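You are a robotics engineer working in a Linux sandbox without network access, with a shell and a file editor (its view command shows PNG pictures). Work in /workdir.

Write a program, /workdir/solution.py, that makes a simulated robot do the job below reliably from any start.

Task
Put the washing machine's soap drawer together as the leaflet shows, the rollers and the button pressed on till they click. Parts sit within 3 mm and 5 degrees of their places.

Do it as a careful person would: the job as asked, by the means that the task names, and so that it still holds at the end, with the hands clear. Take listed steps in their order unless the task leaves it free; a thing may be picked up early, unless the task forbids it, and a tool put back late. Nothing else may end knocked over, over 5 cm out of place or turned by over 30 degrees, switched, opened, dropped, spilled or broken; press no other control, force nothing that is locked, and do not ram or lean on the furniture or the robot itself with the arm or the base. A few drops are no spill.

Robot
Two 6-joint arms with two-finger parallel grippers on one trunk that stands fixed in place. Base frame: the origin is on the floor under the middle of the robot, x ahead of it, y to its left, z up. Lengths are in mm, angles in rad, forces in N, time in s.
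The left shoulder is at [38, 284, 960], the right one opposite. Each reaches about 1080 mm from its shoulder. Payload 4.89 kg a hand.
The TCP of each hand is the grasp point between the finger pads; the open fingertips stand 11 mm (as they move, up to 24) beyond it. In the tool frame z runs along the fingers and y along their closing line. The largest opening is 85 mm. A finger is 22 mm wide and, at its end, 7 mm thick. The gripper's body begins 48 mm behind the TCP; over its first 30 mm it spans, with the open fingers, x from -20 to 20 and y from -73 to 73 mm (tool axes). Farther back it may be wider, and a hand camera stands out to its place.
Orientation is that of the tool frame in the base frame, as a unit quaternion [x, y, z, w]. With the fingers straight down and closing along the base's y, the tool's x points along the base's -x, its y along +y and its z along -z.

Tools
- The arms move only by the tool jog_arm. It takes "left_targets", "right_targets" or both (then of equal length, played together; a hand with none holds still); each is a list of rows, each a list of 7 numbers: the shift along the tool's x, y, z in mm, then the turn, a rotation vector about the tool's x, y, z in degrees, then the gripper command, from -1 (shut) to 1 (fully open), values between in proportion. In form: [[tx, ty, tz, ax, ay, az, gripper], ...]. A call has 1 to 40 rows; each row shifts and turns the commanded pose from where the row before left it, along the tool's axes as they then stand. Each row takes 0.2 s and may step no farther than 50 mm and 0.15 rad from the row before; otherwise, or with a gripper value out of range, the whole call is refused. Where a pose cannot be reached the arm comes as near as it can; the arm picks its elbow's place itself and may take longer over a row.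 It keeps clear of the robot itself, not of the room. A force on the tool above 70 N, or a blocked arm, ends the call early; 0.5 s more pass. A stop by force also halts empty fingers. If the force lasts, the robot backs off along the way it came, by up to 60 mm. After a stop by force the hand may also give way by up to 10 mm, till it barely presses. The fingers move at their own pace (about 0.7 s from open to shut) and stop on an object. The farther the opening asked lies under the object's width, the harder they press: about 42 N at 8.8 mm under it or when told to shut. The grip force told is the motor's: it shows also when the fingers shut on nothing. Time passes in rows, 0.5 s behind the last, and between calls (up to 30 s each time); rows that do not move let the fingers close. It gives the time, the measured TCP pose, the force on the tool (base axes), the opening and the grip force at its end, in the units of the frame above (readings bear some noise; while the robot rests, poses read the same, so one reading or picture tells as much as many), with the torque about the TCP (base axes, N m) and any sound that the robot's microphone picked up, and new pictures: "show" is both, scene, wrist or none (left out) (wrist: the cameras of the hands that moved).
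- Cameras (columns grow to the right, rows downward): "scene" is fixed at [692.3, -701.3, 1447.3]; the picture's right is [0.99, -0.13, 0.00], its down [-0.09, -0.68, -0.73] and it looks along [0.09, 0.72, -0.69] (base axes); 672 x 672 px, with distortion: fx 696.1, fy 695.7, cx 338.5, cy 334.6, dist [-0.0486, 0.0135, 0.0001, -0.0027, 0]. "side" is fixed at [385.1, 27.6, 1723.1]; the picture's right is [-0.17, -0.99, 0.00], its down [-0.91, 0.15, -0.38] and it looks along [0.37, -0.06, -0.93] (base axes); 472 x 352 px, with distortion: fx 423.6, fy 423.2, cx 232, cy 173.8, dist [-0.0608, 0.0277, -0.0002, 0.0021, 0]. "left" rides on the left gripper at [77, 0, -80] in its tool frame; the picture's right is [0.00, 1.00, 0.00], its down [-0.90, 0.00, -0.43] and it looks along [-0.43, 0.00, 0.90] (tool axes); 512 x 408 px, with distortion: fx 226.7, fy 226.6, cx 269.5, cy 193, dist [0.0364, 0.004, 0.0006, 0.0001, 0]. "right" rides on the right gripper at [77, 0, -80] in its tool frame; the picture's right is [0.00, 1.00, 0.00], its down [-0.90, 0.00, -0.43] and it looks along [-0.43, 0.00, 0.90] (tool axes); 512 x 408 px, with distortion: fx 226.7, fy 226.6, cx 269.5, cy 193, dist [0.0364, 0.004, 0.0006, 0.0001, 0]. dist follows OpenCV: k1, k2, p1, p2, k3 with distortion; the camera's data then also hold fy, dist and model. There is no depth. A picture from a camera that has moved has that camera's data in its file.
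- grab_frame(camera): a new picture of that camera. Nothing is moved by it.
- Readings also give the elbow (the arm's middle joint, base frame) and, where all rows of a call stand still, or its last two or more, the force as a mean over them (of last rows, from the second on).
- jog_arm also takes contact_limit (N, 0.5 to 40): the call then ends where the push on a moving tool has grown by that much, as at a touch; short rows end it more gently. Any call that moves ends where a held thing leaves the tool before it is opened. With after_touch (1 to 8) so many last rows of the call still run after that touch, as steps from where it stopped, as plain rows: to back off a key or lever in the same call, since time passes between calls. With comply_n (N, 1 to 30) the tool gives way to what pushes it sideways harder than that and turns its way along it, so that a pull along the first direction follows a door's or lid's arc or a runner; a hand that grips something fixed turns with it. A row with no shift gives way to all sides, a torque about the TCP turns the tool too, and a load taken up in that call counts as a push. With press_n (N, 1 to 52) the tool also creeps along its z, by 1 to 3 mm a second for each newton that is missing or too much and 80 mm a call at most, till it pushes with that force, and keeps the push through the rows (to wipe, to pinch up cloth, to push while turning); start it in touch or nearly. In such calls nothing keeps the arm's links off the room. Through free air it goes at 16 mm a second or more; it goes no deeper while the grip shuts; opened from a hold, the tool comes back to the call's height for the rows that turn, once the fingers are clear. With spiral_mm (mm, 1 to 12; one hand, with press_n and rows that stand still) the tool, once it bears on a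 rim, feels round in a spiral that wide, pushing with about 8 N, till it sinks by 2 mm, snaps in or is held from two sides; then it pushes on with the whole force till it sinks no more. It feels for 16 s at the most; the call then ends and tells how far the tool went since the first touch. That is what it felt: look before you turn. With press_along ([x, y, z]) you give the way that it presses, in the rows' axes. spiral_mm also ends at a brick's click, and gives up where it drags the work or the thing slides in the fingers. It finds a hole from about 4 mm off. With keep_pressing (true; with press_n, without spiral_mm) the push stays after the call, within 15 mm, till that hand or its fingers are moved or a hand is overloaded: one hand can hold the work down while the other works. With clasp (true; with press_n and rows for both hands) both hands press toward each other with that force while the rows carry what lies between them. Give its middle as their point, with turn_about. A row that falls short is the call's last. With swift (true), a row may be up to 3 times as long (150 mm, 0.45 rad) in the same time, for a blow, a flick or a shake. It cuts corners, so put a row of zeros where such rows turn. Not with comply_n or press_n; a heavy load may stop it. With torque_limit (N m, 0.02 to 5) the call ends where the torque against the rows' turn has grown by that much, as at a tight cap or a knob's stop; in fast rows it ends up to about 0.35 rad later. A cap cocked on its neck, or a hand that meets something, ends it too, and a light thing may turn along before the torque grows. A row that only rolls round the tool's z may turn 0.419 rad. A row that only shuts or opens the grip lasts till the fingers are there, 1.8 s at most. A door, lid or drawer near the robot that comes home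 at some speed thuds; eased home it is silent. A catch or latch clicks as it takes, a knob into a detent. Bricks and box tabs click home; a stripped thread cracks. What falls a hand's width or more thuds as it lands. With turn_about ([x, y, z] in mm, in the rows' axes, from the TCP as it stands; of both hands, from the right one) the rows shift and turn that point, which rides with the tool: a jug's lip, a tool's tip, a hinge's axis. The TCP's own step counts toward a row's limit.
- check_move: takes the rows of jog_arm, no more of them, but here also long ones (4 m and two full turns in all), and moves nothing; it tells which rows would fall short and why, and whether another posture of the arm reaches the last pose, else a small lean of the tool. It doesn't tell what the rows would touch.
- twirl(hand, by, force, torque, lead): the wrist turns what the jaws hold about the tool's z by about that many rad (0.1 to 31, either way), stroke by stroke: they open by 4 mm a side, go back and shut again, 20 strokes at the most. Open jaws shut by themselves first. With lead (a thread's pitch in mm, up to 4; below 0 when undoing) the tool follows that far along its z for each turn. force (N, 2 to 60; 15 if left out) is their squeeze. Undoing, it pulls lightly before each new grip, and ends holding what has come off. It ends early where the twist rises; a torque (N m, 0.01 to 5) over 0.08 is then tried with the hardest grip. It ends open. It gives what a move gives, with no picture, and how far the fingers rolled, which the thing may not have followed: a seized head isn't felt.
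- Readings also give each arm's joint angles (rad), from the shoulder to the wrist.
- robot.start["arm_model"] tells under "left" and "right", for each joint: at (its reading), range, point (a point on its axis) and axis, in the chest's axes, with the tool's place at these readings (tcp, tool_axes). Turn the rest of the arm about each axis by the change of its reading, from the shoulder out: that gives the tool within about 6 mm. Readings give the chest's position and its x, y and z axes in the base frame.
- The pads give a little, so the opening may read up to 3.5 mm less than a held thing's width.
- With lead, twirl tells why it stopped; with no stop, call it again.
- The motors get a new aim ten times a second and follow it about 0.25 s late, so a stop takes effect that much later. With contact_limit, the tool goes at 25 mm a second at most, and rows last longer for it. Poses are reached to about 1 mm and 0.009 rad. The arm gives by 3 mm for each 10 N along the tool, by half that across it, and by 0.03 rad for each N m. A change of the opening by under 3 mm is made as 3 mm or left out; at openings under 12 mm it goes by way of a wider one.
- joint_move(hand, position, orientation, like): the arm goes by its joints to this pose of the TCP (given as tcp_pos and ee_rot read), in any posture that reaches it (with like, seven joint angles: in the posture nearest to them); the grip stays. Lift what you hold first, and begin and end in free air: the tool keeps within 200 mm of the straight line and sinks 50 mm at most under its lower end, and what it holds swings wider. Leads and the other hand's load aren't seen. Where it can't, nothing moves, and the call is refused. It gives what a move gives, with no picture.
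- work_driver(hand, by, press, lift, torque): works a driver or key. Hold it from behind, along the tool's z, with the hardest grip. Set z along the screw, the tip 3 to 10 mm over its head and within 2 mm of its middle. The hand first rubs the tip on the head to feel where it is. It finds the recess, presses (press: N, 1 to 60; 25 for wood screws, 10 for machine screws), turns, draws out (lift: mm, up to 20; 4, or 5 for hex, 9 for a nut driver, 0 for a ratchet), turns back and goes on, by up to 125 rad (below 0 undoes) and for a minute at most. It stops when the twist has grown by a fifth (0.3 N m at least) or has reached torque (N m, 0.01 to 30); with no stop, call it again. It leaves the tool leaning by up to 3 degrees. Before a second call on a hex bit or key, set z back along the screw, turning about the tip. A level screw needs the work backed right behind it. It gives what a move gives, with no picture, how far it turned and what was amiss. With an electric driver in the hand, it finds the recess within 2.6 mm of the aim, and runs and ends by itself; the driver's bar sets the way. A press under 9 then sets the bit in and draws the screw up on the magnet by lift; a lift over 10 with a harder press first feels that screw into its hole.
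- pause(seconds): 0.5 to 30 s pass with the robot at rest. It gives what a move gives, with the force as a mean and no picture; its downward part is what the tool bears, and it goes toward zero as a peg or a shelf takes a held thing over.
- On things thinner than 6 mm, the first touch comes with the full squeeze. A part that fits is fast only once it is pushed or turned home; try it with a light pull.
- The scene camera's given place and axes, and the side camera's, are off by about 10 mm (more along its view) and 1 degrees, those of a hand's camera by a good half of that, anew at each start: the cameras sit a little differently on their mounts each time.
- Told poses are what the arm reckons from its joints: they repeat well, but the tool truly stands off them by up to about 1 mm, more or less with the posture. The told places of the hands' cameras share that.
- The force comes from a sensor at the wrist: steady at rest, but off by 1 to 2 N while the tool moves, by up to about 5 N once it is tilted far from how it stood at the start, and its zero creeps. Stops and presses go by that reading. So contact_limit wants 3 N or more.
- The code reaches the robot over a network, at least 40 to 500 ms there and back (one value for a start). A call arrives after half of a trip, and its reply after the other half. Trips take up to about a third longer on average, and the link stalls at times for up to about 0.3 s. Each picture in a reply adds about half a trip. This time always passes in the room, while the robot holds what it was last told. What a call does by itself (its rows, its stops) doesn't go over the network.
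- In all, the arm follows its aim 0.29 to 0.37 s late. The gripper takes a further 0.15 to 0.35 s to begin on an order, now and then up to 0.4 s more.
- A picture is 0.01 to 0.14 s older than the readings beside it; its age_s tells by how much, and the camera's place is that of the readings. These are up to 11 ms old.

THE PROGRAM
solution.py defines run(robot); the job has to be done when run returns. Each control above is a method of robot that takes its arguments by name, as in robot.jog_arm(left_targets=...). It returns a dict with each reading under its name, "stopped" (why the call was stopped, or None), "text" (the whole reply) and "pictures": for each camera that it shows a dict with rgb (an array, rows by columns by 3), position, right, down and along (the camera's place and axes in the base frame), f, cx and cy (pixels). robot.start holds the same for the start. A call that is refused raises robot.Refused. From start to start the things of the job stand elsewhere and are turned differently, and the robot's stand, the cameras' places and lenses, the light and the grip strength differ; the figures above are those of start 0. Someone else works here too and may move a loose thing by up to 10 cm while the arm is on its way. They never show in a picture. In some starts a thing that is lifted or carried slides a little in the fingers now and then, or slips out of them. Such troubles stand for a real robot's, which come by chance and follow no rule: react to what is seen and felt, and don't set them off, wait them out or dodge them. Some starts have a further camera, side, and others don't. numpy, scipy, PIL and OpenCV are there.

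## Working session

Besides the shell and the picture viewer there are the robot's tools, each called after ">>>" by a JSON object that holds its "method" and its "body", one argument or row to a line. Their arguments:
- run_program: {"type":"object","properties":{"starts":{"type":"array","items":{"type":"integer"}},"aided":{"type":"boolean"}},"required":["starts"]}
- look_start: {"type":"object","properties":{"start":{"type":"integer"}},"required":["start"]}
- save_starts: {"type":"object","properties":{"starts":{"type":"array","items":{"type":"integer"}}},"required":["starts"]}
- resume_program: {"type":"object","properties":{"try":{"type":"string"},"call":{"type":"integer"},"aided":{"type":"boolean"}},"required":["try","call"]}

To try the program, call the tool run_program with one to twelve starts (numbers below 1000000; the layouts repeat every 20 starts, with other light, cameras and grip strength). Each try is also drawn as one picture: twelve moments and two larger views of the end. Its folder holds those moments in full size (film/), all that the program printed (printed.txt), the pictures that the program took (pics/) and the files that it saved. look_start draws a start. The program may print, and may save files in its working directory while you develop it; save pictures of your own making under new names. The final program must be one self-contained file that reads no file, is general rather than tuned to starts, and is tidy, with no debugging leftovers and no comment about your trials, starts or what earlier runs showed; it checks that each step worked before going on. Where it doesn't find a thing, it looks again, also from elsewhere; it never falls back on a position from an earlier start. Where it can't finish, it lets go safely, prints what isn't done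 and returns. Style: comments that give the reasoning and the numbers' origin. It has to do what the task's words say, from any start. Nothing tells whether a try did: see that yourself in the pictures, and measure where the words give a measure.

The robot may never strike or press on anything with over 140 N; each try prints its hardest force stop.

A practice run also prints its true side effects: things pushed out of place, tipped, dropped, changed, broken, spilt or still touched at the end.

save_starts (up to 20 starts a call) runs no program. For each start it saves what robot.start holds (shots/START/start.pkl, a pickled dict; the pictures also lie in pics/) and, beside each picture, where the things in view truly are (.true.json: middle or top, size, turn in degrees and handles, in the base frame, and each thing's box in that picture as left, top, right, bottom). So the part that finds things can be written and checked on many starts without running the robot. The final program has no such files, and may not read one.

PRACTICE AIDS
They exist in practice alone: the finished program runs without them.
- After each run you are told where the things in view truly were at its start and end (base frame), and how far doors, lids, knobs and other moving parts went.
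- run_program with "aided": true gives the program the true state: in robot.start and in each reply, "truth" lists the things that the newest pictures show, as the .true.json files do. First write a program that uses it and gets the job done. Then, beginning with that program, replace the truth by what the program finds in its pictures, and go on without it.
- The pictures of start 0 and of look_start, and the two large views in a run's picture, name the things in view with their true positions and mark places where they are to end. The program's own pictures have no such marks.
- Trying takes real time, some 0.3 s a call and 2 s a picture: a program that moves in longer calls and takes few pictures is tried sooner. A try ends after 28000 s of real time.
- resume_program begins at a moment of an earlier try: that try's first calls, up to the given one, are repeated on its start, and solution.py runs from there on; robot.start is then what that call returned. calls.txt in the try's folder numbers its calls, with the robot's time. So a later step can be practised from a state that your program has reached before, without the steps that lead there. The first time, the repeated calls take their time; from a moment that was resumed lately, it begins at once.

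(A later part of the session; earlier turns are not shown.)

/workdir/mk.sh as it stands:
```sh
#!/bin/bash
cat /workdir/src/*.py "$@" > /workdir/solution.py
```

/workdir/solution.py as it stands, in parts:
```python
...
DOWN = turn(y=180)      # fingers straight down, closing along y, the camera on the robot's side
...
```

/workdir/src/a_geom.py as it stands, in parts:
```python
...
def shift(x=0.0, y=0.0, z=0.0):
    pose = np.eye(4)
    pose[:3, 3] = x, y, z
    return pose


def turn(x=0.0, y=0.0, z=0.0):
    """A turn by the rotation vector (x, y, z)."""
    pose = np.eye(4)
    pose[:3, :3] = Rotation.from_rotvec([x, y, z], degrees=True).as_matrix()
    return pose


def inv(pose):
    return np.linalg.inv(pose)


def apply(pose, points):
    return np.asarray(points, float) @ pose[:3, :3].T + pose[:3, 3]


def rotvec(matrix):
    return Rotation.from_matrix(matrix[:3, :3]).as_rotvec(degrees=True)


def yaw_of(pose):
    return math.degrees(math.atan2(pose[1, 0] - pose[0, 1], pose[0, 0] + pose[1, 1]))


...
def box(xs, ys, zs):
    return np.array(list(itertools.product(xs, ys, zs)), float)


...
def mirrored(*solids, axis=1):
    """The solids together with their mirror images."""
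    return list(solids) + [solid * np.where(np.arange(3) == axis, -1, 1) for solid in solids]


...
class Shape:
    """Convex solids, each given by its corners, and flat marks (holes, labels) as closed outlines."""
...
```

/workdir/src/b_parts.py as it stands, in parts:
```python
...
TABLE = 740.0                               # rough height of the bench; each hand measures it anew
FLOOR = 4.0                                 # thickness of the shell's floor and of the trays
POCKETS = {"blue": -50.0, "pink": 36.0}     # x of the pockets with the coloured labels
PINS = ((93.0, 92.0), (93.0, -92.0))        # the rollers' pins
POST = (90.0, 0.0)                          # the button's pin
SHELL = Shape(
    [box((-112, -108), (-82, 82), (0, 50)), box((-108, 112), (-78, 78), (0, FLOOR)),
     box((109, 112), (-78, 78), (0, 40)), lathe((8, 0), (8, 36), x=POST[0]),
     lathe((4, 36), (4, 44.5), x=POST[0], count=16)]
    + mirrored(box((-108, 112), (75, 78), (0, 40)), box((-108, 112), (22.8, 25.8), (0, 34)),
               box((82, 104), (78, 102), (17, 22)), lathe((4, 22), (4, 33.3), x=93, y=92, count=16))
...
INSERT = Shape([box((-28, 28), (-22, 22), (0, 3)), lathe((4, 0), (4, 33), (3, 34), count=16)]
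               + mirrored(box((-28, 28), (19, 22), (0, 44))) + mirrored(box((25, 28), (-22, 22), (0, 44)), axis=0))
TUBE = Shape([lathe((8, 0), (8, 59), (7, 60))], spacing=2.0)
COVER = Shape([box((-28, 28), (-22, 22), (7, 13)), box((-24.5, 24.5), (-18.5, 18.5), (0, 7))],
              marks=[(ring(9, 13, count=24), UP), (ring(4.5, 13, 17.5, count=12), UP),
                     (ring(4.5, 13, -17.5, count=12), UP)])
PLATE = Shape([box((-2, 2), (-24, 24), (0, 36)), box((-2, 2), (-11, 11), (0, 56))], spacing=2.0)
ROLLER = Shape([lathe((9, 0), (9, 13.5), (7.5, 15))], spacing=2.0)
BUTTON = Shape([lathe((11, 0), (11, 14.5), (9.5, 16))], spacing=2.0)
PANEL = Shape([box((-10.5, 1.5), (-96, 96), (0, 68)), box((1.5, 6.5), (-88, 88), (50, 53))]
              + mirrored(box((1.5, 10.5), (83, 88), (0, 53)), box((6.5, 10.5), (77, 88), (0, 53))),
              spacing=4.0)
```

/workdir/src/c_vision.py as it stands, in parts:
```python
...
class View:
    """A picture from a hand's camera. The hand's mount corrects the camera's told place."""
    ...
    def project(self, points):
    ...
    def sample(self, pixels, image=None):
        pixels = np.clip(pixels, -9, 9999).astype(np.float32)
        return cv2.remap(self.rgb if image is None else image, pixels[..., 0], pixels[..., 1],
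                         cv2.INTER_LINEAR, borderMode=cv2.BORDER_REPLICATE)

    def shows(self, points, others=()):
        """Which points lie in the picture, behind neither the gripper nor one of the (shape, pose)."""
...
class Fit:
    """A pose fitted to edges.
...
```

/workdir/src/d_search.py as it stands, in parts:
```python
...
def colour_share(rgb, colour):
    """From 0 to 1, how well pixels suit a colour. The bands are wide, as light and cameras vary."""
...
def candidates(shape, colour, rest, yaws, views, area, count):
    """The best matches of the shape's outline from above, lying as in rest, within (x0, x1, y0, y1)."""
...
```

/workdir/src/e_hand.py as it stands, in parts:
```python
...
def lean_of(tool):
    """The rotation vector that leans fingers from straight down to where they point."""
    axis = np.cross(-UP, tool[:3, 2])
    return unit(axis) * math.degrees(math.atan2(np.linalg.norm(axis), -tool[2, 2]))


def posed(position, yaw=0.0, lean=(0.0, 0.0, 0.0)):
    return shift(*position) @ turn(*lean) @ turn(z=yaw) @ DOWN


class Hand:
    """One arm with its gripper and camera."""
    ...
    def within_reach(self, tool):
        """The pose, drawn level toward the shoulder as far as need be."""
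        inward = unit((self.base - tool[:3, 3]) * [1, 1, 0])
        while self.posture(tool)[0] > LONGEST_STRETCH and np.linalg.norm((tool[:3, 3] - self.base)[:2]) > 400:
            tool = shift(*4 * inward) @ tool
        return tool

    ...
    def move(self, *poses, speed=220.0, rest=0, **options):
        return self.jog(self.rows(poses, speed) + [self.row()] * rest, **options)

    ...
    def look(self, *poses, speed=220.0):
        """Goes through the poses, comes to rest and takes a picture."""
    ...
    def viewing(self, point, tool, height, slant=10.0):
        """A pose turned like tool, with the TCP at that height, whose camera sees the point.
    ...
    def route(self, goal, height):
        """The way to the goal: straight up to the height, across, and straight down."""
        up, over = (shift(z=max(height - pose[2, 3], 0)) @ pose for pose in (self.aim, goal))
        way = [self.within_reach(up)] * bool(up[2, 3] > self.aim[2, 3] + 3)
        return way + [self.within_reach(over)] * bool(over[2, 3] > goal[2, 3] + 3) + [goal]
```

View /workdir/v/a.png

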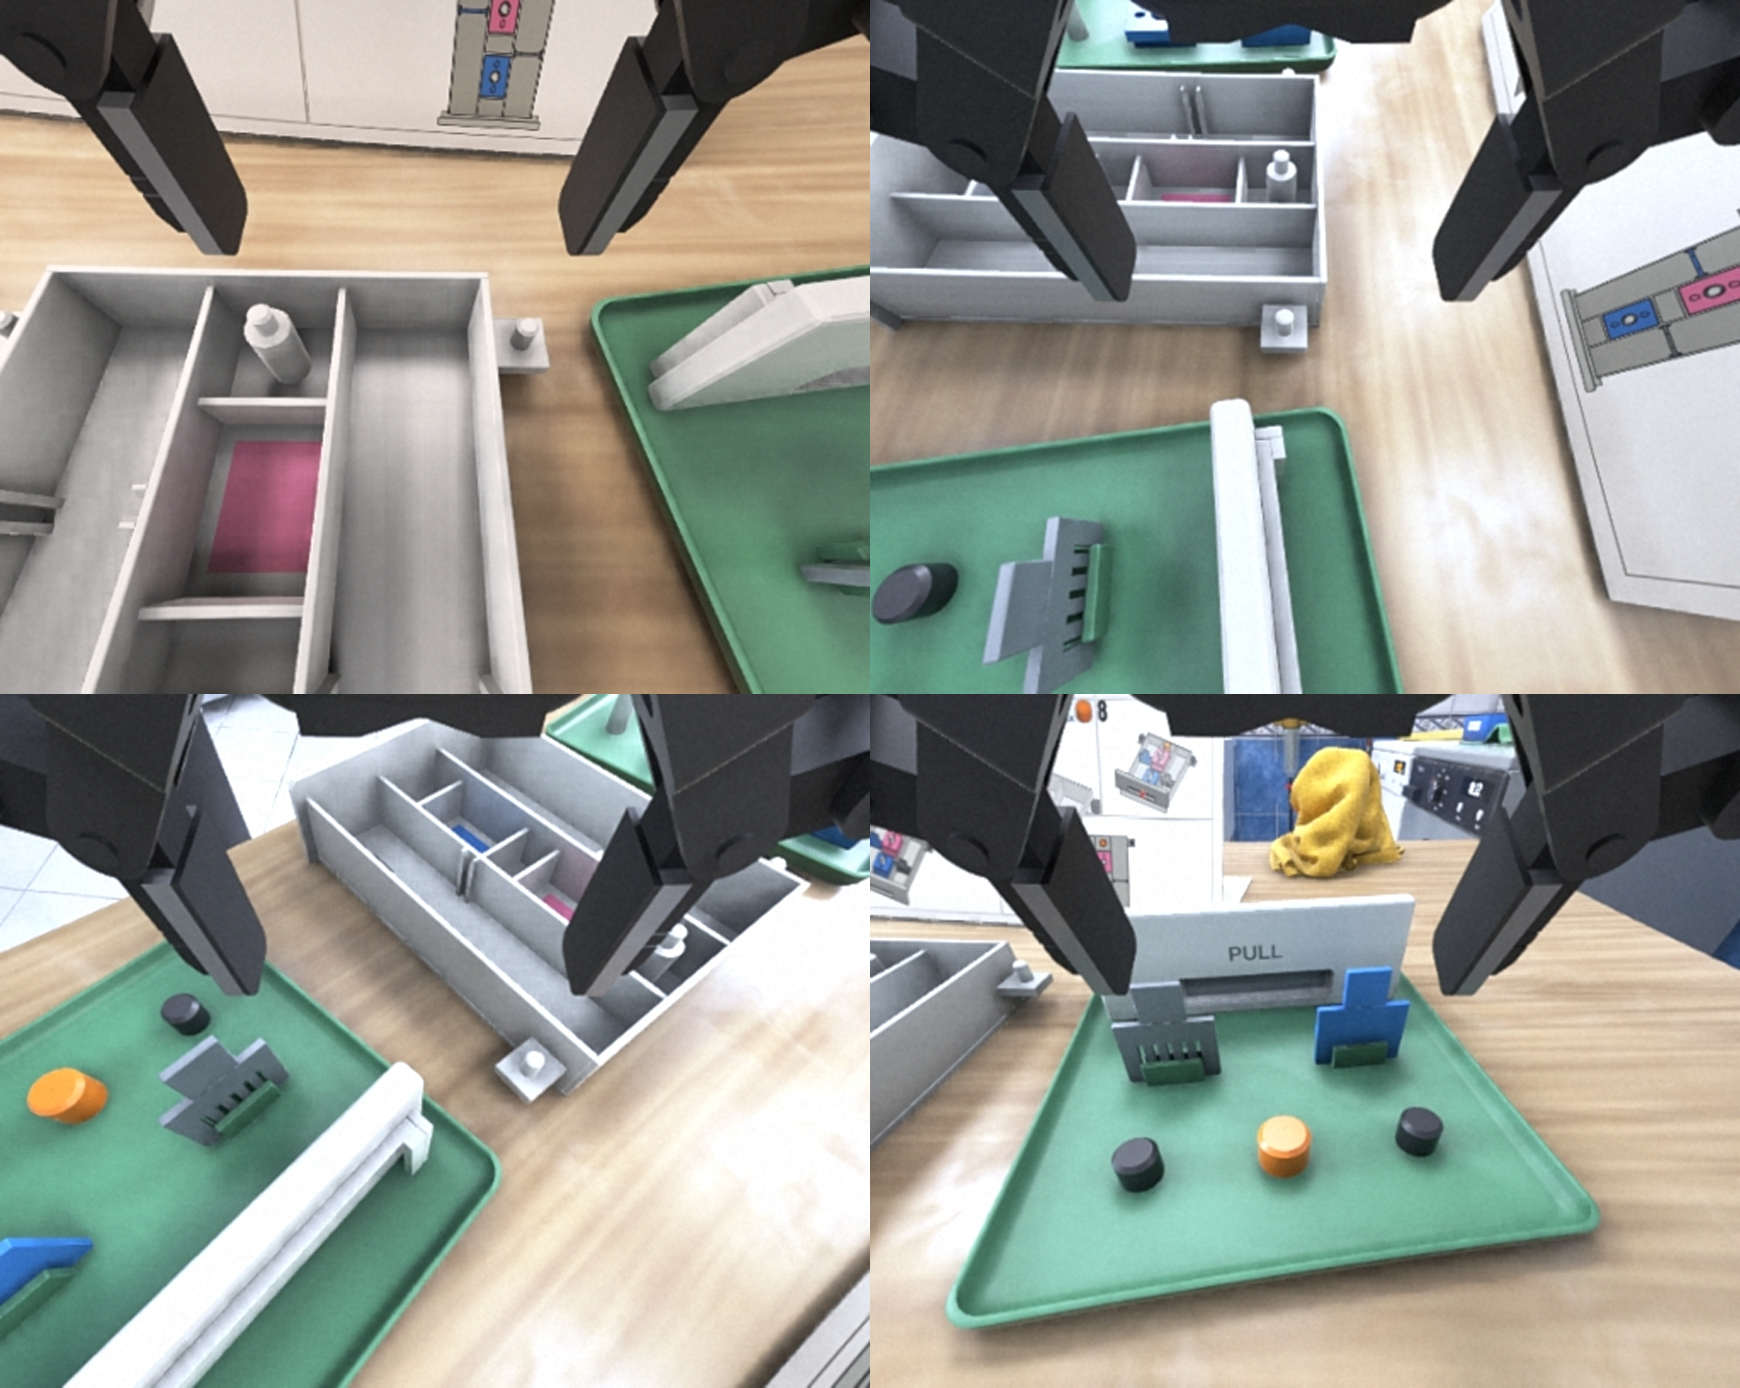

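```bash
cd /workdir && cat >> src/b_parts.py <<'EOF'


def tray(x, y):
    """A tray with these half sizes; its rim is 3 mm thick and 12 mm high."""
    return Shape([box((-x, x), (-y, y), (0, FLOOR))] + mirrored(box((-x, x), (y - 3, y), (0, 12)))
                 + mirrored(box((x - 3, x), (-y, y), (0, 12)), axis=0), spacing=8.0)


class Thing:
    """Something on the bench. It looks the same after any of 'fold' equal turns about its z."""

    def __init__(self, name, shape, colour, fold):
        self.name, self.shape, self.colour, self.fold = name, shape, colour, fold
        self.turns = [turn(z=360 * k / fold) for k in range(fold)]
        self.pose = None


ROUND = 24  # the fold of round things


class Part(Thing):
    """A part of the drawer.

    seat: its pose in its host's frame when it is home.
    entry: how far above the seat its foot first meets anything.
    pinches: where it can be held, as (point, closing direction, width).
    """

    def __init__(self, name, shape, colour, fold, host, seat, entry, pinches, clicks=False):
        super().__init__(name, shape, colour, fold)
        self.host, self.seat, self.entry, self.pinches, self.clicks = host, seat, entry, pinches, clicks
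        self.fitted = False


def leaflet_order(shell):
    """The parts in the order of the leaflet's steps 2 to 8."""
    x, y = np.eye(3)[:2]
    inserts = [Part(colour + " insert", INSERT, colour, 2, shell, shift(POCKETS[colour], 0, FLOOR), 30,
                    [((0, 0, 38), y, 44), ((0, 0, 36), x, 56)]) for colour in ("pink", "blue")]
    tubes = [Part(insert.colour + " insert's tube", TUBE, "white", ROUND, insert, shift(z=3), 41,
                  [((0, 0, 52), y, 16)]) for insert in inserts]
    covers = [Part(insert.colour + " cover", COVER, insert.colour, 2, insert, shift(z=37), 26,
                   [((0, 0, 10), y, 44), ((0, 0, 10), x, 56)]) for insert in inserts]
    plates = [Part(name, PLATE, colour, 2, shell, shift(*place, FLOOR), 36, [((0, 0, 48), x, 4)])
              for name, colour, place in (("comb", "grey", (-18, -50.4)), ("flap", "blue", (32, 50.4)))]
    rollers = [Part(side + " roller", ROLLER, "black", ROUND, shell, shift(*pin, 22), 12, [((0, 0, 9), y, 18)], True)
               for side, pin in zip(("left", "right"), PINS)]
    button = Part("button", BUTTON, "orange", ROUND, shell, shift(*POST, 36), 9, [((0, 0, 9), y, 22)], True)
    panel = Part("panel", PANEL, "white", 1, shell, shift(x=-114), 50, [((-4.5, 0, 61), x, 12)])
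    return inserts + tubes + covers + plates + rollers + [button, panel]
EOF
cat > src/f_bench.py <<'EOF'

# ---------------------------------------------------------------------------
# Where things are
# ---------------------------------------------------------------------------

BENCH = (570.0, 1020.0, -520.0, 640.0)  # the part of the bench that the arms can work on: x0, x1, y0, y1


class Trouble(Exception):
    """A step did not work out."""


def around(pose, reach):
    x, y = pose[:2, 3]
    return x - reach, x + reach, y - reach, y + reach


def labels_match(pose, views):
    """How well the pockets' floors show their colours, which tells the shell's front from its rear."""
    shares = []
    for view in views:
        for colour, x in POCKETS.items():
            points = apply(pose, box(x + np.linspace(-18, 18, 5), np.linspace(-13, 13, 4), (FLOOR + 1,)))
            points = points[view.shows(points, [(SHELL, pose)])]
            if len(points):
                shares.append(colour_share(view.sample(view.project(points)[None]), colour)[0])
    return float(np.concatenate(shares).mean()) if shares else 0.0


def sight_shell(view):
    """The empty shell's fit in one picture from a camera whose mount is not known yet, or None."""
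    sigma = (15, 15, 15, 1.5, 1.5, 5)
    fits = [Fit(SHELL, guess @ turn(z=flip), [view], sigma)
            for guess in candidates(SHELL, "white", shift(z=TABLE), range(0, 360, 3), [view], BENCH, 2)
            for flip in (0, 180)]
    if not fits:
        return None
    # The long walls match almost as well when shifted along themselves.
    best = max(fits, key=lambda fit: fit.quality + 0.3 * labels_match(fit.pose, [view]))
    best = max((Fit(SHELL, best.pose @ shift(x=x), [view], sigma) for x in (-12, 0, 12)), key=lambda fit: fit.quality)
    return best if best.quality > 0.55 and best.count > 200 and labels_match(best.pose, [view]) > 0.4 else None


class Bench:
    """The two hands and what they know about the things before them."""

    def __init__(self, robot):
        self.hands = [Hand(robot, "left"), Hand(robot, "right")]
        self.shell = Thing("shell", SHELL, "white", 1)
        self.trays = [Thing("cup tray", tray(120, 100), "green", 2), Thing("panel tray", tray(110, 110), "green", 4)]
        self.parts = leaflet_order(self.shell)

    def solids(self, *but):
        """(shape, pose) of all that has been found."""
        return [(thing.shape, thing.pose) for thing in [self.shell] + self.trays + self.parts
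                if thing.pose is not None and thing not in but]

    def park(self, hand):
        """Out of the other arm's way, and off the bench."""
        rest = posed((520, 470 * hand.side, 1000))
        if np.abs(hand.aim - rest).max() > 5:
            hand.move(*hand.route(rest, 900))

    def use(self, hand):
        for other in self.hands:
            if other is not hand:
                self.park(other)

    def sweep(self, hand):
        """Pictures of the hand's half of the bench from four places, ending near the middle."""
        self.use(hand)
        ys = (470, 350, 210, 80) if hand.side > 0 else (-400, -290, -170, -50)
        return [hand.look(*hand.route(hand.within_reach(posed((x, y, 980))), 900))
                for x, y in zip((740, 850, 740, 850), ys)]

    def calibrate(self, hand, views):
        """Finds the shell in the pictures, then sees it from all round to learn the camera's mount."""
        sighted = [(fit.quality * fit.count, fit.pose, view) for view in views for fit in [sight_shell(view)] if fit]
        if not sighted and self.shell.pose is None:
            raise Trouble("the shell was not found")
        sightings, taken = [], []
        if sighted:
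            _, self.shell.pose, view = max(sighted, key=lambda entry: entry[0])
            sightings.append((view, inv(view.camera) @ self.shell.pose))
        # Rolling the hand shows the mount's errors across the fingers, leaning it those along them.
        for yaw, lean in ((0, (0, -22, 0)), (0, (20, 0, 0)), (0, (-20, 0, 0)), (0, (0, 14, 0)),
                          (65, (0, -10, 0)), (120, (0, -10, 0)), (-65, (0, -10, 0)), (-120, (0, -10, 0))):
            middle = apply(self.shell.pose, SHELL.middle)
            view = hand.look(hand.viewing(middle, posed(middle, yaw * hand.side, lean), 910, slant=6))
            fit = Fit(SHELL, self.shell.pose, [view], (10, 10, 10, 1.5, 1.5, 2), (10, 6, 3, 2))
            if fit.quality < 0.6:
                fit = sight_shell(view)
            if fit:
                sightings.append((view, inv(view.camera) @ fit.pose))
                self.shell.pose, misses = calibrate(hand, sightings)
            taken.append(view)
            note("calib", hand.name, fit and (fit.quality, fit.count), misses, self.shell.pose, hand.mount)
        hand.table = self.shell.pose[2, 3]
        return taken
EOF
cat > dbg.py <<'EOF'

# ---- development only ----
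import pickle, time
np.set_printoptions(precision=2, suppress=True, linewidth=220)
def _f(a):
    if isinstance(a, np.ndarray) and a.shape == (4, 4):
        if a[2, 2] < -0.3: return '<%.1f %.1f %.1f yaw %.1f lean %s>' % (*a[:3, 3], yaw_of(turn(*-lean_of(a)) @ a @ DOWN), lean_of(a)[:2].round(1))
        return '<%.2f %.2f %.2f yaw %.2f rv %s>' % (*a[:3, 3], yaw_of(a), rotvec(a @ turn(0, 0, -yaw_of(a)))[:2])
    if isinstance(a, (float, np.floating)): return '%.2f' % a
    if isinstance(a, (tuple, list)): return '(' + ' '.join(_f(b) for b in a) + ')'
    return str(a)
VIEWS = []
def note(*a): print('[%d]' % (len(VIEWS) - 1), *[_f(b) for b in a], flush=True)
_vi = View.__init__
def _init(self, picture, hand, tool, width):
    _vi(self, picture, hand, tool, width)
    self.index = len(VIEWS)
    VIEWS.append(dict(picture, hand=hand.name, tcp=tool[:3, 3].copy(), R=tool[:3, :3].copy(), w=width, mount=hand.mount.copy(),
                      truth=hand.reply.get('truth') if hasattr(hand, 'reply') else None))
View.__init__ = _init
def dump(**extra): pickle.dump(dict(views=VIEWS, **extra), open('D.pkl', 'wb'))
EOF
cat > exp2.py <<'EOF'
def run(robot):
    b=Bench(robot)
    try:
        for h in b.hands:
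            v=b.sweep(h);b.calibrate(h,v)
    finally:
        dump(mounts={h.name:h.mount for h in b.hands},shell=b.shell.pose)
EOF
./mk.sh dbg.py exp2.py && python -c "import solution"
```

```text
(no output)
```

>>> {"method": "run_program", "body": {
  "starts": [9,1,15]
}}

```text
start 9: the program ran to its end; ended at 76 s after 26 calls; force stops 0; side effects: none; picture: runs/006_start9/film.png
truly, at the start (base frame, mm): soap drawer shell middle [853.0, -31.0, 765.0], turned -95.0 degrees; blue softener insert middle [894.0, 166.0, 766.0], turned -97.0 degrees; white siphon tube middle [737.0, 184.0, 774.0], turned -97.0 degrees; blue softener cover middle [807.0, 176.0, 750.0], turned -97.0 degrees; pink bleach insert middle [887.0, 262.0, 766.0], turned -116.0 degrees; white siphon tube middle [748.0, 274.0, 774.0], turned -97.0 degrees; pink bleach cover middle [830.0, 348.0, 749.0], turned -78.0 degrees; blue liquid flap middle [878.0, -330.0, 772.0], turned -88.0 degrees; grey prewash comb middle [874.0, -230.0, 772.0], turned -88.0 degrees; white front panel middle [945.0, -277.0, 778.0], turned -88.0 degrees; black guide roller middle [814.0, -223.0, 751.0], turned -88.0 degrees; black guide roller middle [819.0, -343.0, 751.0], turned -88.0 degrees; orange release button middle [816.0, -283.0, 752.0], turned -88.0 degrees; panel tray middle [876.0, -280.0, 749.0], turned -88.0 degrees
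truly, at the end (base frame, mm): soap drawer shell middle [853.0, -31.0, 765.0], turned -95.0 degrees; blue softener insert middle [894.0, 166.0, 766.0], turned -97.0 degrees; white siphon tube middle [737.0, 184.0, 774.0], turned -97.0 degrees; blue softener cover middle [807.0, 176.0, 750.0], turned -97.0 degrees; pink bleach insert middle [887.0, 262.0, 766.0], turned -116.0 degrees; white siphon tube middle [748.0, 274.0, 774.0], turned -97.0 degrees; pink bleach cover middle [830.0, 348.0, 749.0], turned -78.0 degrees; blue liquid flap middle [878.0, -330.0, 772.0], turned -88.0 degrees; grey prewash comb middle [874.0, -230.0, 772.0], turned -88.0 degrees; white front panel middle [945.0, -277.0, 778.0], turned -88.0 degrees; black guide roller middle [814.0, -223.0, 751.0], turned -88.0 degrees; black guide roller middle [819.0, -343.0, 751.0], turned -88.0 degrees; orange release button middle [816.0, -283.0, 752.0], turned -88.0 degrees; cup tray middle [826.0, 219.0, 746.0], turned -97.0 degrees; soap drawer leaflet middle [1134.0, -66.0, 873.0], turned -84.0 degrees; panel tray middle [876.0, -280.0, 749.0], turned -88.0 degrees
[4] calib left (0.91 733) [0.08 0.08] <852.69 -30.53 739.43 yaw -4.54 rv [0. 0.]> <-0.02 -1.47 -6.93 yaw 0.23 rv [0.29 0.27]>
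[5] calib left (0.94 811) [0.26 0.12 0.24] <852.46 -30.54 739.96 yaw -4.52 rv [0. 0.]> <-0.18 -1.24 -7.47 yaw 0.22 rv [0.29 0.3 ]>
[6] calib left (0.85 771) [0.31 0.06 0.28 0.14] <853.00 -29.93 740.22 yaw -4.55 rv [0. 0.]> <0.63 -0.78 -7.30 yaw 0.23 rv [0.28 0.27]>
[7] calib left (0.91 762) [0.27 0.08 0.28 0.2  0.16] <852.62 -29.98 740.28 yaw -4.57 rv [0. 0.]> <0.74 -1.02 -7.53 yaw 0.23 rv [0.28 0.23]>
[8] calib left (0.92 856) [0.27 0.06 0.24 0.26 0.26 0.11] <853.06 -30.36 740.30 yaw -4.58 rv [0. 0.]> <0.53 -0.66 -7.30 yaw 0.23 rv [0.27 0.2 ]>
[9] calib left (0.94 825) [0.25 0.07 0.24 0.24 0.26 0.12 0.03] <853.05 -30.33 740.30 yaw -4.59 rv [0. 0.]> <0.65 -0.66 -7.28 yaw 0.23 rv [0.27 0.18]>
[10] calib left (0.91 865) [0.24 0.11 0.22 0.27 0.25 0.12 0.04 0.15] <853.05 -30.29 740.26 yaw -4.61 rv [0. 0.]> <0.74 -0.60 -7.23 yaw 0.24 rv [0.28 0.16]>
[11] calib left (0.89 830) [0.2  0.12 0.24 0.29 0.24 0.13 0.06 0.15 0.25] <853.06 -30.31 740.26 yaw -4.62 rv [0. 0.]> <0.82 -0.56 -7.23 yaw 0.24 rv [0.29 0.14]>
[16] calib right (0.88 715) [0.22 0.22] <853.74 -28.14 738.82 yaw -4.91 rv [0. 0.]> <-0.00 0.18 1.52 yaw 0.02 rv [0.14 0.41]>
[17] calib right (0.94 732) [0.3  0.09 0.17] <853.68 -30.14 739.99 yaw -4.66 rv [0. 0.]> <-2.52 0.88 0.62 yaw -0.17 rv [0.13 0.56]>
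[18] calib right (0.86 878) [0.22 0.11 0.3  0.15] <853.64 -30.34 739.63 yaw -4.67 rv [0. 0.]> <-2.90 0.56 0.82 yaw -0.15 rv [0.12 0.59]>
[19] calib right (0.92 821) [0.32 0.2  0.31 0.19 0.34] <852.99 -30.35 739.65 yaw -4.73 rv [0. 0.]> <-2.85 0.06 0.42 yaw -0.10 rv [0.13 0.55]>
[20] calib right (0.85 836) [0.36 0.22 0.34 0.4  0.26 0.22] <852.76 -31.02 739.64 yaw -4.75 rv [0. 0.]> <-3.40 -0.06 0.25 yaw -0.08 rv [0.15 0.52]>
[21] calib right (0.86 822) [0.38 0.2  0.35 0.42 0.27 0.19 0.05] <852.79 -31.11 739.63 yaw -4.77 rv [0. 0.]> <-3.39 0.00 0.27 yaw -0.07 rv [0.16 0.5 ]>
[22] calib right (0.92 842) [0.39 0.11 0.3  0.45 0.32 0.16 0.05 0.16] <852.77 -31.17 739.54 yaw -4.74 rv [0. 0.]> <-3.41 0.06 0.36 yaw -0.10 rv [0.17 0.5 ]>
[23] calib right (0.92 813) [0.43 0.1  0.27 0.49 0.3  0.15 0.16 0.15 0.27] <852.70 -31.21 739.50 yaw -4.73 rv [0. 0.]> <-3.46 0.02 0.36 yaw -0.11 rv [0.18 0.49]>

start 1: the program ran to its end; ended at 76 s after 26 calls; force stops 0; side effects: none; picture: runs/006_start1/film.png
truly, at the start (base frame, mm): soap drawer shell middle [695.0, 21.0, 765.0], turned -179.0 degrees; blue softener insert middle [824.0, 215.0, 766.0], turned -90.0 degrees; white siphon tube middle [666.0, 215.0, 774.0], turned -90.0 degrees; blue softener cover middle [736.0, 215.0, 750.0], turned -90.0 degrees; pink bleach insert middle [686.0, 407.0, 762.0], turned 83.0 degrees; white siphon tube middle [666.0, 305.0, 774.0], turned -90.0 degrees; pink bleach cover middle [795.0, 314.0, 750.0], turned 165.0 degrees; blue liquid flap middle [751.0, -281.0, 772.0], turned -94.0 degrees; grey prewash comb middle [758.0, -181.0, 772.0], turned -94.0 degrees; white front panel middle [823.0, -236.0, 778.0], turned -94.0 degrees; black guide roller middle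 [698.0, -167.0, 751.0], turned -94.0 degrees; black guide roller middle [691.0, -287.0, 751.0], turned -94.0 degrees; orange release button middle [694.0, -227.0, 752.0], turned -94.0 degrees; cup tray middle [750.0, 260.0, 746.0], turned -90.0 degrees; panel tray middle [754.0, -231.0, 749.0], turned -94.0 degrees
truly, at the end (base frame, mm): soap drawer shell middle [695.0, 21.0, 765.0], turned -179.0 degrees; blue softener insert middle [824.0, 215.0, 766.0], turned -90.0 degrees; white siphon tube middle [666.0, 215.0, 774.0], turned -90.0 degrees; blue softener cover middle [736.0, 215.0, 750.0], turned -90.0 degrees; pink bleach insert middle [686.0, 407.0, 762.0], turned 83.0 degrees; white siphon tube middle [666.0, 305.0, 774.0], turned -90.0 degrees; pink bleach cover middle [795.0, 314.0, 750.0], turned 165.0 degrees; blue liquid flap middle [751.0, -281.0, 772.0], turned -94.0 degrees; grey prewash comb middle [758.0, -181.0, 772.0], turned -94.0 degrees; white front panel middle [823.0, -236.0, 778.0], turned -94.0 degrees; black guide roller middle [698.0, -167.0, 751.0], turned -94.0 degrees; black guide roller middle [691.0, -287.0, 751.0], turned -94.0 degrees; orange release button middle [694.0, -227.0, 752.0], turned -94.0 degrees; cup tray middle [750.0, 260.0, 746.0], turned -90.0 degrees; panel tray middle [754.0, -231.0, 749.0], turned -94.0 degrees; soap drawer leaflet middle [1070.0, 70.0, 873.0], turned -85.0 degrees
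[4] calib left (0.90 706) [0.11 0.11] <694.20 19.94 743.41 yaw -89.32 rv [0. 0.]> <0.00 -1.92 3.76 yaw 0.45 rv [ 0.45 -0.37]>
[5] calib left (0.94 815) [0.06 0.06 0.08] <694.04 20.66 740.14 yaw -88.98 rv [0. 0.]> <0.22 -4.45 5.85 yaw 0.20 rv [ 0.43 -0.15]>
[6] calib left (0.89 837) [0.12 0.02 0.16 0.18] <694.21 20.92 739.97 yaw -88.92 rv [0. 0.]> <0.38 -4.42 6.09 yaw 0.15 rv [ 0.45 -0.1 ]>
[7] calib left (0.92 903) [0.27 0.16 0.18 0.17 0.29] <694.91 20.92 740.03 yaw -88.90 rv [0. 0.]> <0.35 -3.76 6.47 yaw 0.13 rv [ 0.47 -0.09]>
[8] calib left (0.90 714) [0.26 0.24 0.18 0.18 0.23 0.03] <695.13 20.86 740.03 yaw -88.91 rv [0. 0.]> <0.31 -3.62 6.56 yaw 0.14 rv [ 0.46 -0.1 ]>
[9] calib left (0.94 745) [0.24 0.26 0.25 0.15 0.24 0.22 0.19] <695.17 20.63 740.05 yaw -88.93 rv [0. 0.]> <0.09 -3.70 6.50 yaw 0.15 rv [ 0.43 -0.11]>
[10] calib left (0.89 781) [0.23 0.24 0.28 0.14 0.22 0.23 0.18 0.1 ] <695.16 20.60 740.09 yaw -88.93 rv [0. 0.]> <0.11 -3.65 6.49 yaw 0.15 rv [ 0.44 -0.11]>
[11] calib left (0.89 812) [0.16 0.25 0.26 0.15 0.22 0.22 0.2  0.13 0.11] <695.17 20.62 740.09 yaw -88.95 rv [0. 0.]> <0.23 -3.61 6.51 yaw 0.15 rv [ 0.45 -0.14]>
[16] calib right (0.89 747) [0.16 0.16] <694.69 18.48 736.32 yaw -89.19 rv [0. 0.]> <-0.01 2.92 -0.31 yaw -0.38 rv [ 0.42 -0.33]>
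[17] calib right (0.92 793) [0.18 0.08 0.09] <694.26 21.24 740.12 yaw -88.78 rv [0. 0.]> <2.36 5.36 -3.24 yaw -0.73 rv [ 0.41 -0.13]>
[18] calib right (0.86 880) [0.14 0.08 0.08 0.06] <694.35 21.30 740.18 yaw -88.77 rv [0. 0.]> <2.31 5.51 -3.19 yaw -0.73 rv [ 0.42 -0.1 ]>
[19] calib right (0.86 934) [0.19 0.09 0.15 0.11 0.25] <694.16 21.31 739.97 yaw -88.79 rv [0. 0.]> <2.32 5.22 -3.14 yaw -0.72 rv [ 0.43 -0.11]>
[20] calib right (0.86 783) [0.19 0.17 0.23 0.22 0.32 0.15] <694.74 20.82 740.03 yaw -88.80 rv [0. 0.]> <1.87 5.81 -2.93 yaw -0.72 rv [ 0.45 -0.12]>
[21] calib right (0.78 812) [0.21 0.2  0.22 0.22 0.31 0.16 0.03] <694.78 20.86 740.02 yaw -88.82 rv [0. 0.]> <2.03 5.87 -2.91 yaw -0.71 rv [ 0.46 -0.16]>
[22] calib right (0.90 692) [0.21 0.21 0.22 0.24 0.32 0.14 0.09 0.15] <694.80 20.80 739.95 yaw -88.82 rv [0. 0.]> <2.02 5.84 -2.86 yaw -0.72 rv [ 0.44 -0.16]>
[23] calib right (0.89 732) [0.23 0.21 0.23 0.28 0.32 0.1  0.19 0.11 0.2 ] <694.79 20.73 739.90 yaw -88.82 rv [0. 0.]> <1.95 5.73 -2.85 yaw -0.72 rv [ 0.42 -0.16]>

start 15: the program ran to its end; ended at 83 s after 26 calls; force stops 0; side effects: none; picture: runs/006_start15/film.png
truly, at the start (base frame, mm): soap drawer shell middle [806.0, 119.0, 765.0], turned -90.0 degrees; blue softener insert middle [824.0, 315.0, 766.0], turned -90.0 degrees; white siphon tube middle [666.0, 315.0, 774.0], turned -90.0 degrees; blue softener cover middle [736.0, 315.0, 750.0], turned -90.0 degrees; pink bleach insert middle [724.0, 395.0, 766.0], turned 71.0 degrees; white siphon tube middle [666.0, 405.0, 774.0], turned -90.0 degrees; pink bleach cover middle [883.0, 520.0, 747.0], turned -51.0 degrees; blue liquid flap middle [747.0, -173.0, 772.0], turned -87.0 degrees; grey prewash comb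 middle [743.0, -73.0, 772.0], turned -87.0 degrees; white front panel middle [813.0, -120.0, 778.0], turned -87.0 degrees; black guide roller middle [682.0, -66.0, 751.0], turned -87.0 degrees; black guide roller middle [688.0, -186.0, 751.0], turned -87.0 degrees; orange release button middle [685.0, -126.0, 752.0], turned -87.0 degrees; cup tray middle [750.0, 360.0, 746.0], turned -90.0 degrees; panel tray middle [745.0, -123.0, 749.0], turned -87.0 degrees
truly, at the end (base frame, mm): soap drawer shell middle [806.0, 119.0, 765.0], turned -90.0 degrees; blue softener insert middle [824.0, 315.0, 766.0], turned -90.0 degrees; white siphon tube middle [666.0, 315.0, 774.0], turned -90.0 degrees; blue softener cover middle [736.0, 315.0, 750.0], turned -90.0 degrees; pink bleach insert middle [724.0, 395.0, 766.0], turned 71.0 degrees; white siphon tube middle [666.0, 405.0, 774.0], turned -90.0 degrees; pink bleach cover middle [883.0, 520.0, 747.0], turned -51.0 degrees; blue liquid flap middle [747.0, -173.0, 772.0], turned -87.0 degrees; grey prewash comb middle [743.0, -73.0, 772.0], turned -87.0 degrees; white front panel middle [813.0, -120.0, 778.0], turned -87.0 degrees; black guide roller middle [682.0, -66.0, 751.0], turned -87.0 degrees; black guide roller middle [688.0, -186.0, 751.0], turned -87.0 degrees; orange release button middle [685.0, -126.0, 752.0], turned -87.0 degrees; cup tray middle [750.0, 360.0, 746.0], turned -90.0 degrees; soap drawer leaflet middle [1059.0, 82.0, 873.0], turned -88.0 degrees; panel tray middle [745.0, -123.0, 749.0], turned -87.0 degrees
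[4] calib left (0.97 719) [0.03 0.03] <807.21 124.34 739.68 yaw 0.41 rv [0. 0.]> <0.02 -0.83 -3.39 yaw 0.04 rv [0.49 0.72]>
[5] calib left (0.94 774) [0.05 0.08 0.12] <806.85 119.55 740.03 yaw 0.38 rv [0. 0.]> <-4.93 -0.77 -3.89 yaw 0.09 rv [0.53 0.74]>
[6] calib left (0.95 753) [0.06 0.15 0.1  0.04] <806.62 119.33 739.80 yaw 0.44 rv [0. 0.]> <-5.32 -0.97 -3.85 yaw 0.05 rv [0.56 0.78]>
[7] calib left (0.94 854) [0.05 0.16 0.12 0.07 0.08] <806.35 119.34 739.81 yaw 0.45 rv [0. 0.]> <-5.35 -1.13 -4.01 yaw 0.06 rv [0.57 0.78]>
[8] calib left (0.95 853) [0.08 0.18 0.2  0.07 0.08 0.07] <806.27 119.65 739.83 yaw 0.46 rv [0. 0.]> <-5.06 -1.13 -4.05 yaw 0.04 rv [0.58 0.79]>
[9] calib left (0.96 827) [0.09 0.19 0.23 0.11 0.11 0.13 0.13] <806.38 119.77 739.82 yaw 0.47 rv [0. 0.]> <-5.00 -1.02 -3.98 yaw 0.04 rv [0.59 0.8 ]>
[10] calib left (0.95 851) [0.09 0.14 0.27 0.11 0.08 0.12 0.18 0.26] <806.33 119.76 739.78 yaw 0.47 rv [0. 0.]> <-4.93 -1.11 -4.00 yaw 0.04 rv [0.57 0.79]>
[11] calib left (0.95 828) [0.13 0.12 0.31 0.1  0.08 0.11 0.27 0.19 0.43] <806.27 119.75 739.75 yaw 0.48 rv [0. 0.]> <-4.93 -1.21 -4.04 yaw 0.05 rv [0.56 0.8 ]>
[16] calib right (0.95 727) [0.07 0.07] <806.72 121.45 740.24 yaw 0.52 rv [0. 0.]> <0.01 2.06 -0.98 yaw -0.02 rv [-0.19 -0.26]>
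[17] calib right (0.95 742) [0.12 0.08 0.11] <806.72 118.44 740.36 yaw 0.52 rv [0. 0.]> <-2.99 2.06 -1.12 yaw -0.00 rv [-0.19 -0.27]>
[18] calib right (0.96 755) [0.24 0.06 0.14 0.17] <807.07 118.97 740.07 yaw 0.47 rv [0. 0.]> <-2.59 2.14 -0.61 yaw 0.04 rv [-0.2  -0.28]>
[19] calib right (0.88 818) [0.3  0.16 0.24 0.2  0.3 ] <806.28 118.90 739.96 yaw 0.43 rv [0. 0.]> <-2.53 1.47 -1.02 yaw 0.06 rv [-0.18 -0.32]>
[20] calib right (0.96 840) [0.31 0.08 0.59 0.09 0.23 0.2 ] <806.28 119.66 739.84 yaw 0.44 rv [0. 0.]> <-1.71 1.39 -1.02 yaw 0.06 rv [-0.2  -0.33]>
[21] calib right (0.96 812) [0.31 0.1  0.65 0.11 0.21 0.22 0.12] <806.24 119.84 739.85 yaw 0.44 rv [0. 0.]> <-1.57 1.30 -1.07 yaw 0.06 rv [-0.21 -0.33]>
[22] calib right (0.97 872) [0.28 0.13 0.59 0.1  0.28 0.24 0.24 0.29] <806.24 119.75 739.81 yaw 0.47 rv [0. 0.]> <-1.71 1.38 -0.95 yaw 0.05 rv [-0.2 -0.3]>
[23] calib right (0.96 814) [0.26 0.16 0.56 0.11 0.3  0.27 0.25 0.27 0.15] <806.23 119.75 739.83 yaw 0.48 rv [0. 0.]> <-1.76 1.40 -0.94 yaw 0.04 rv [-0.19 -0.29]>
```

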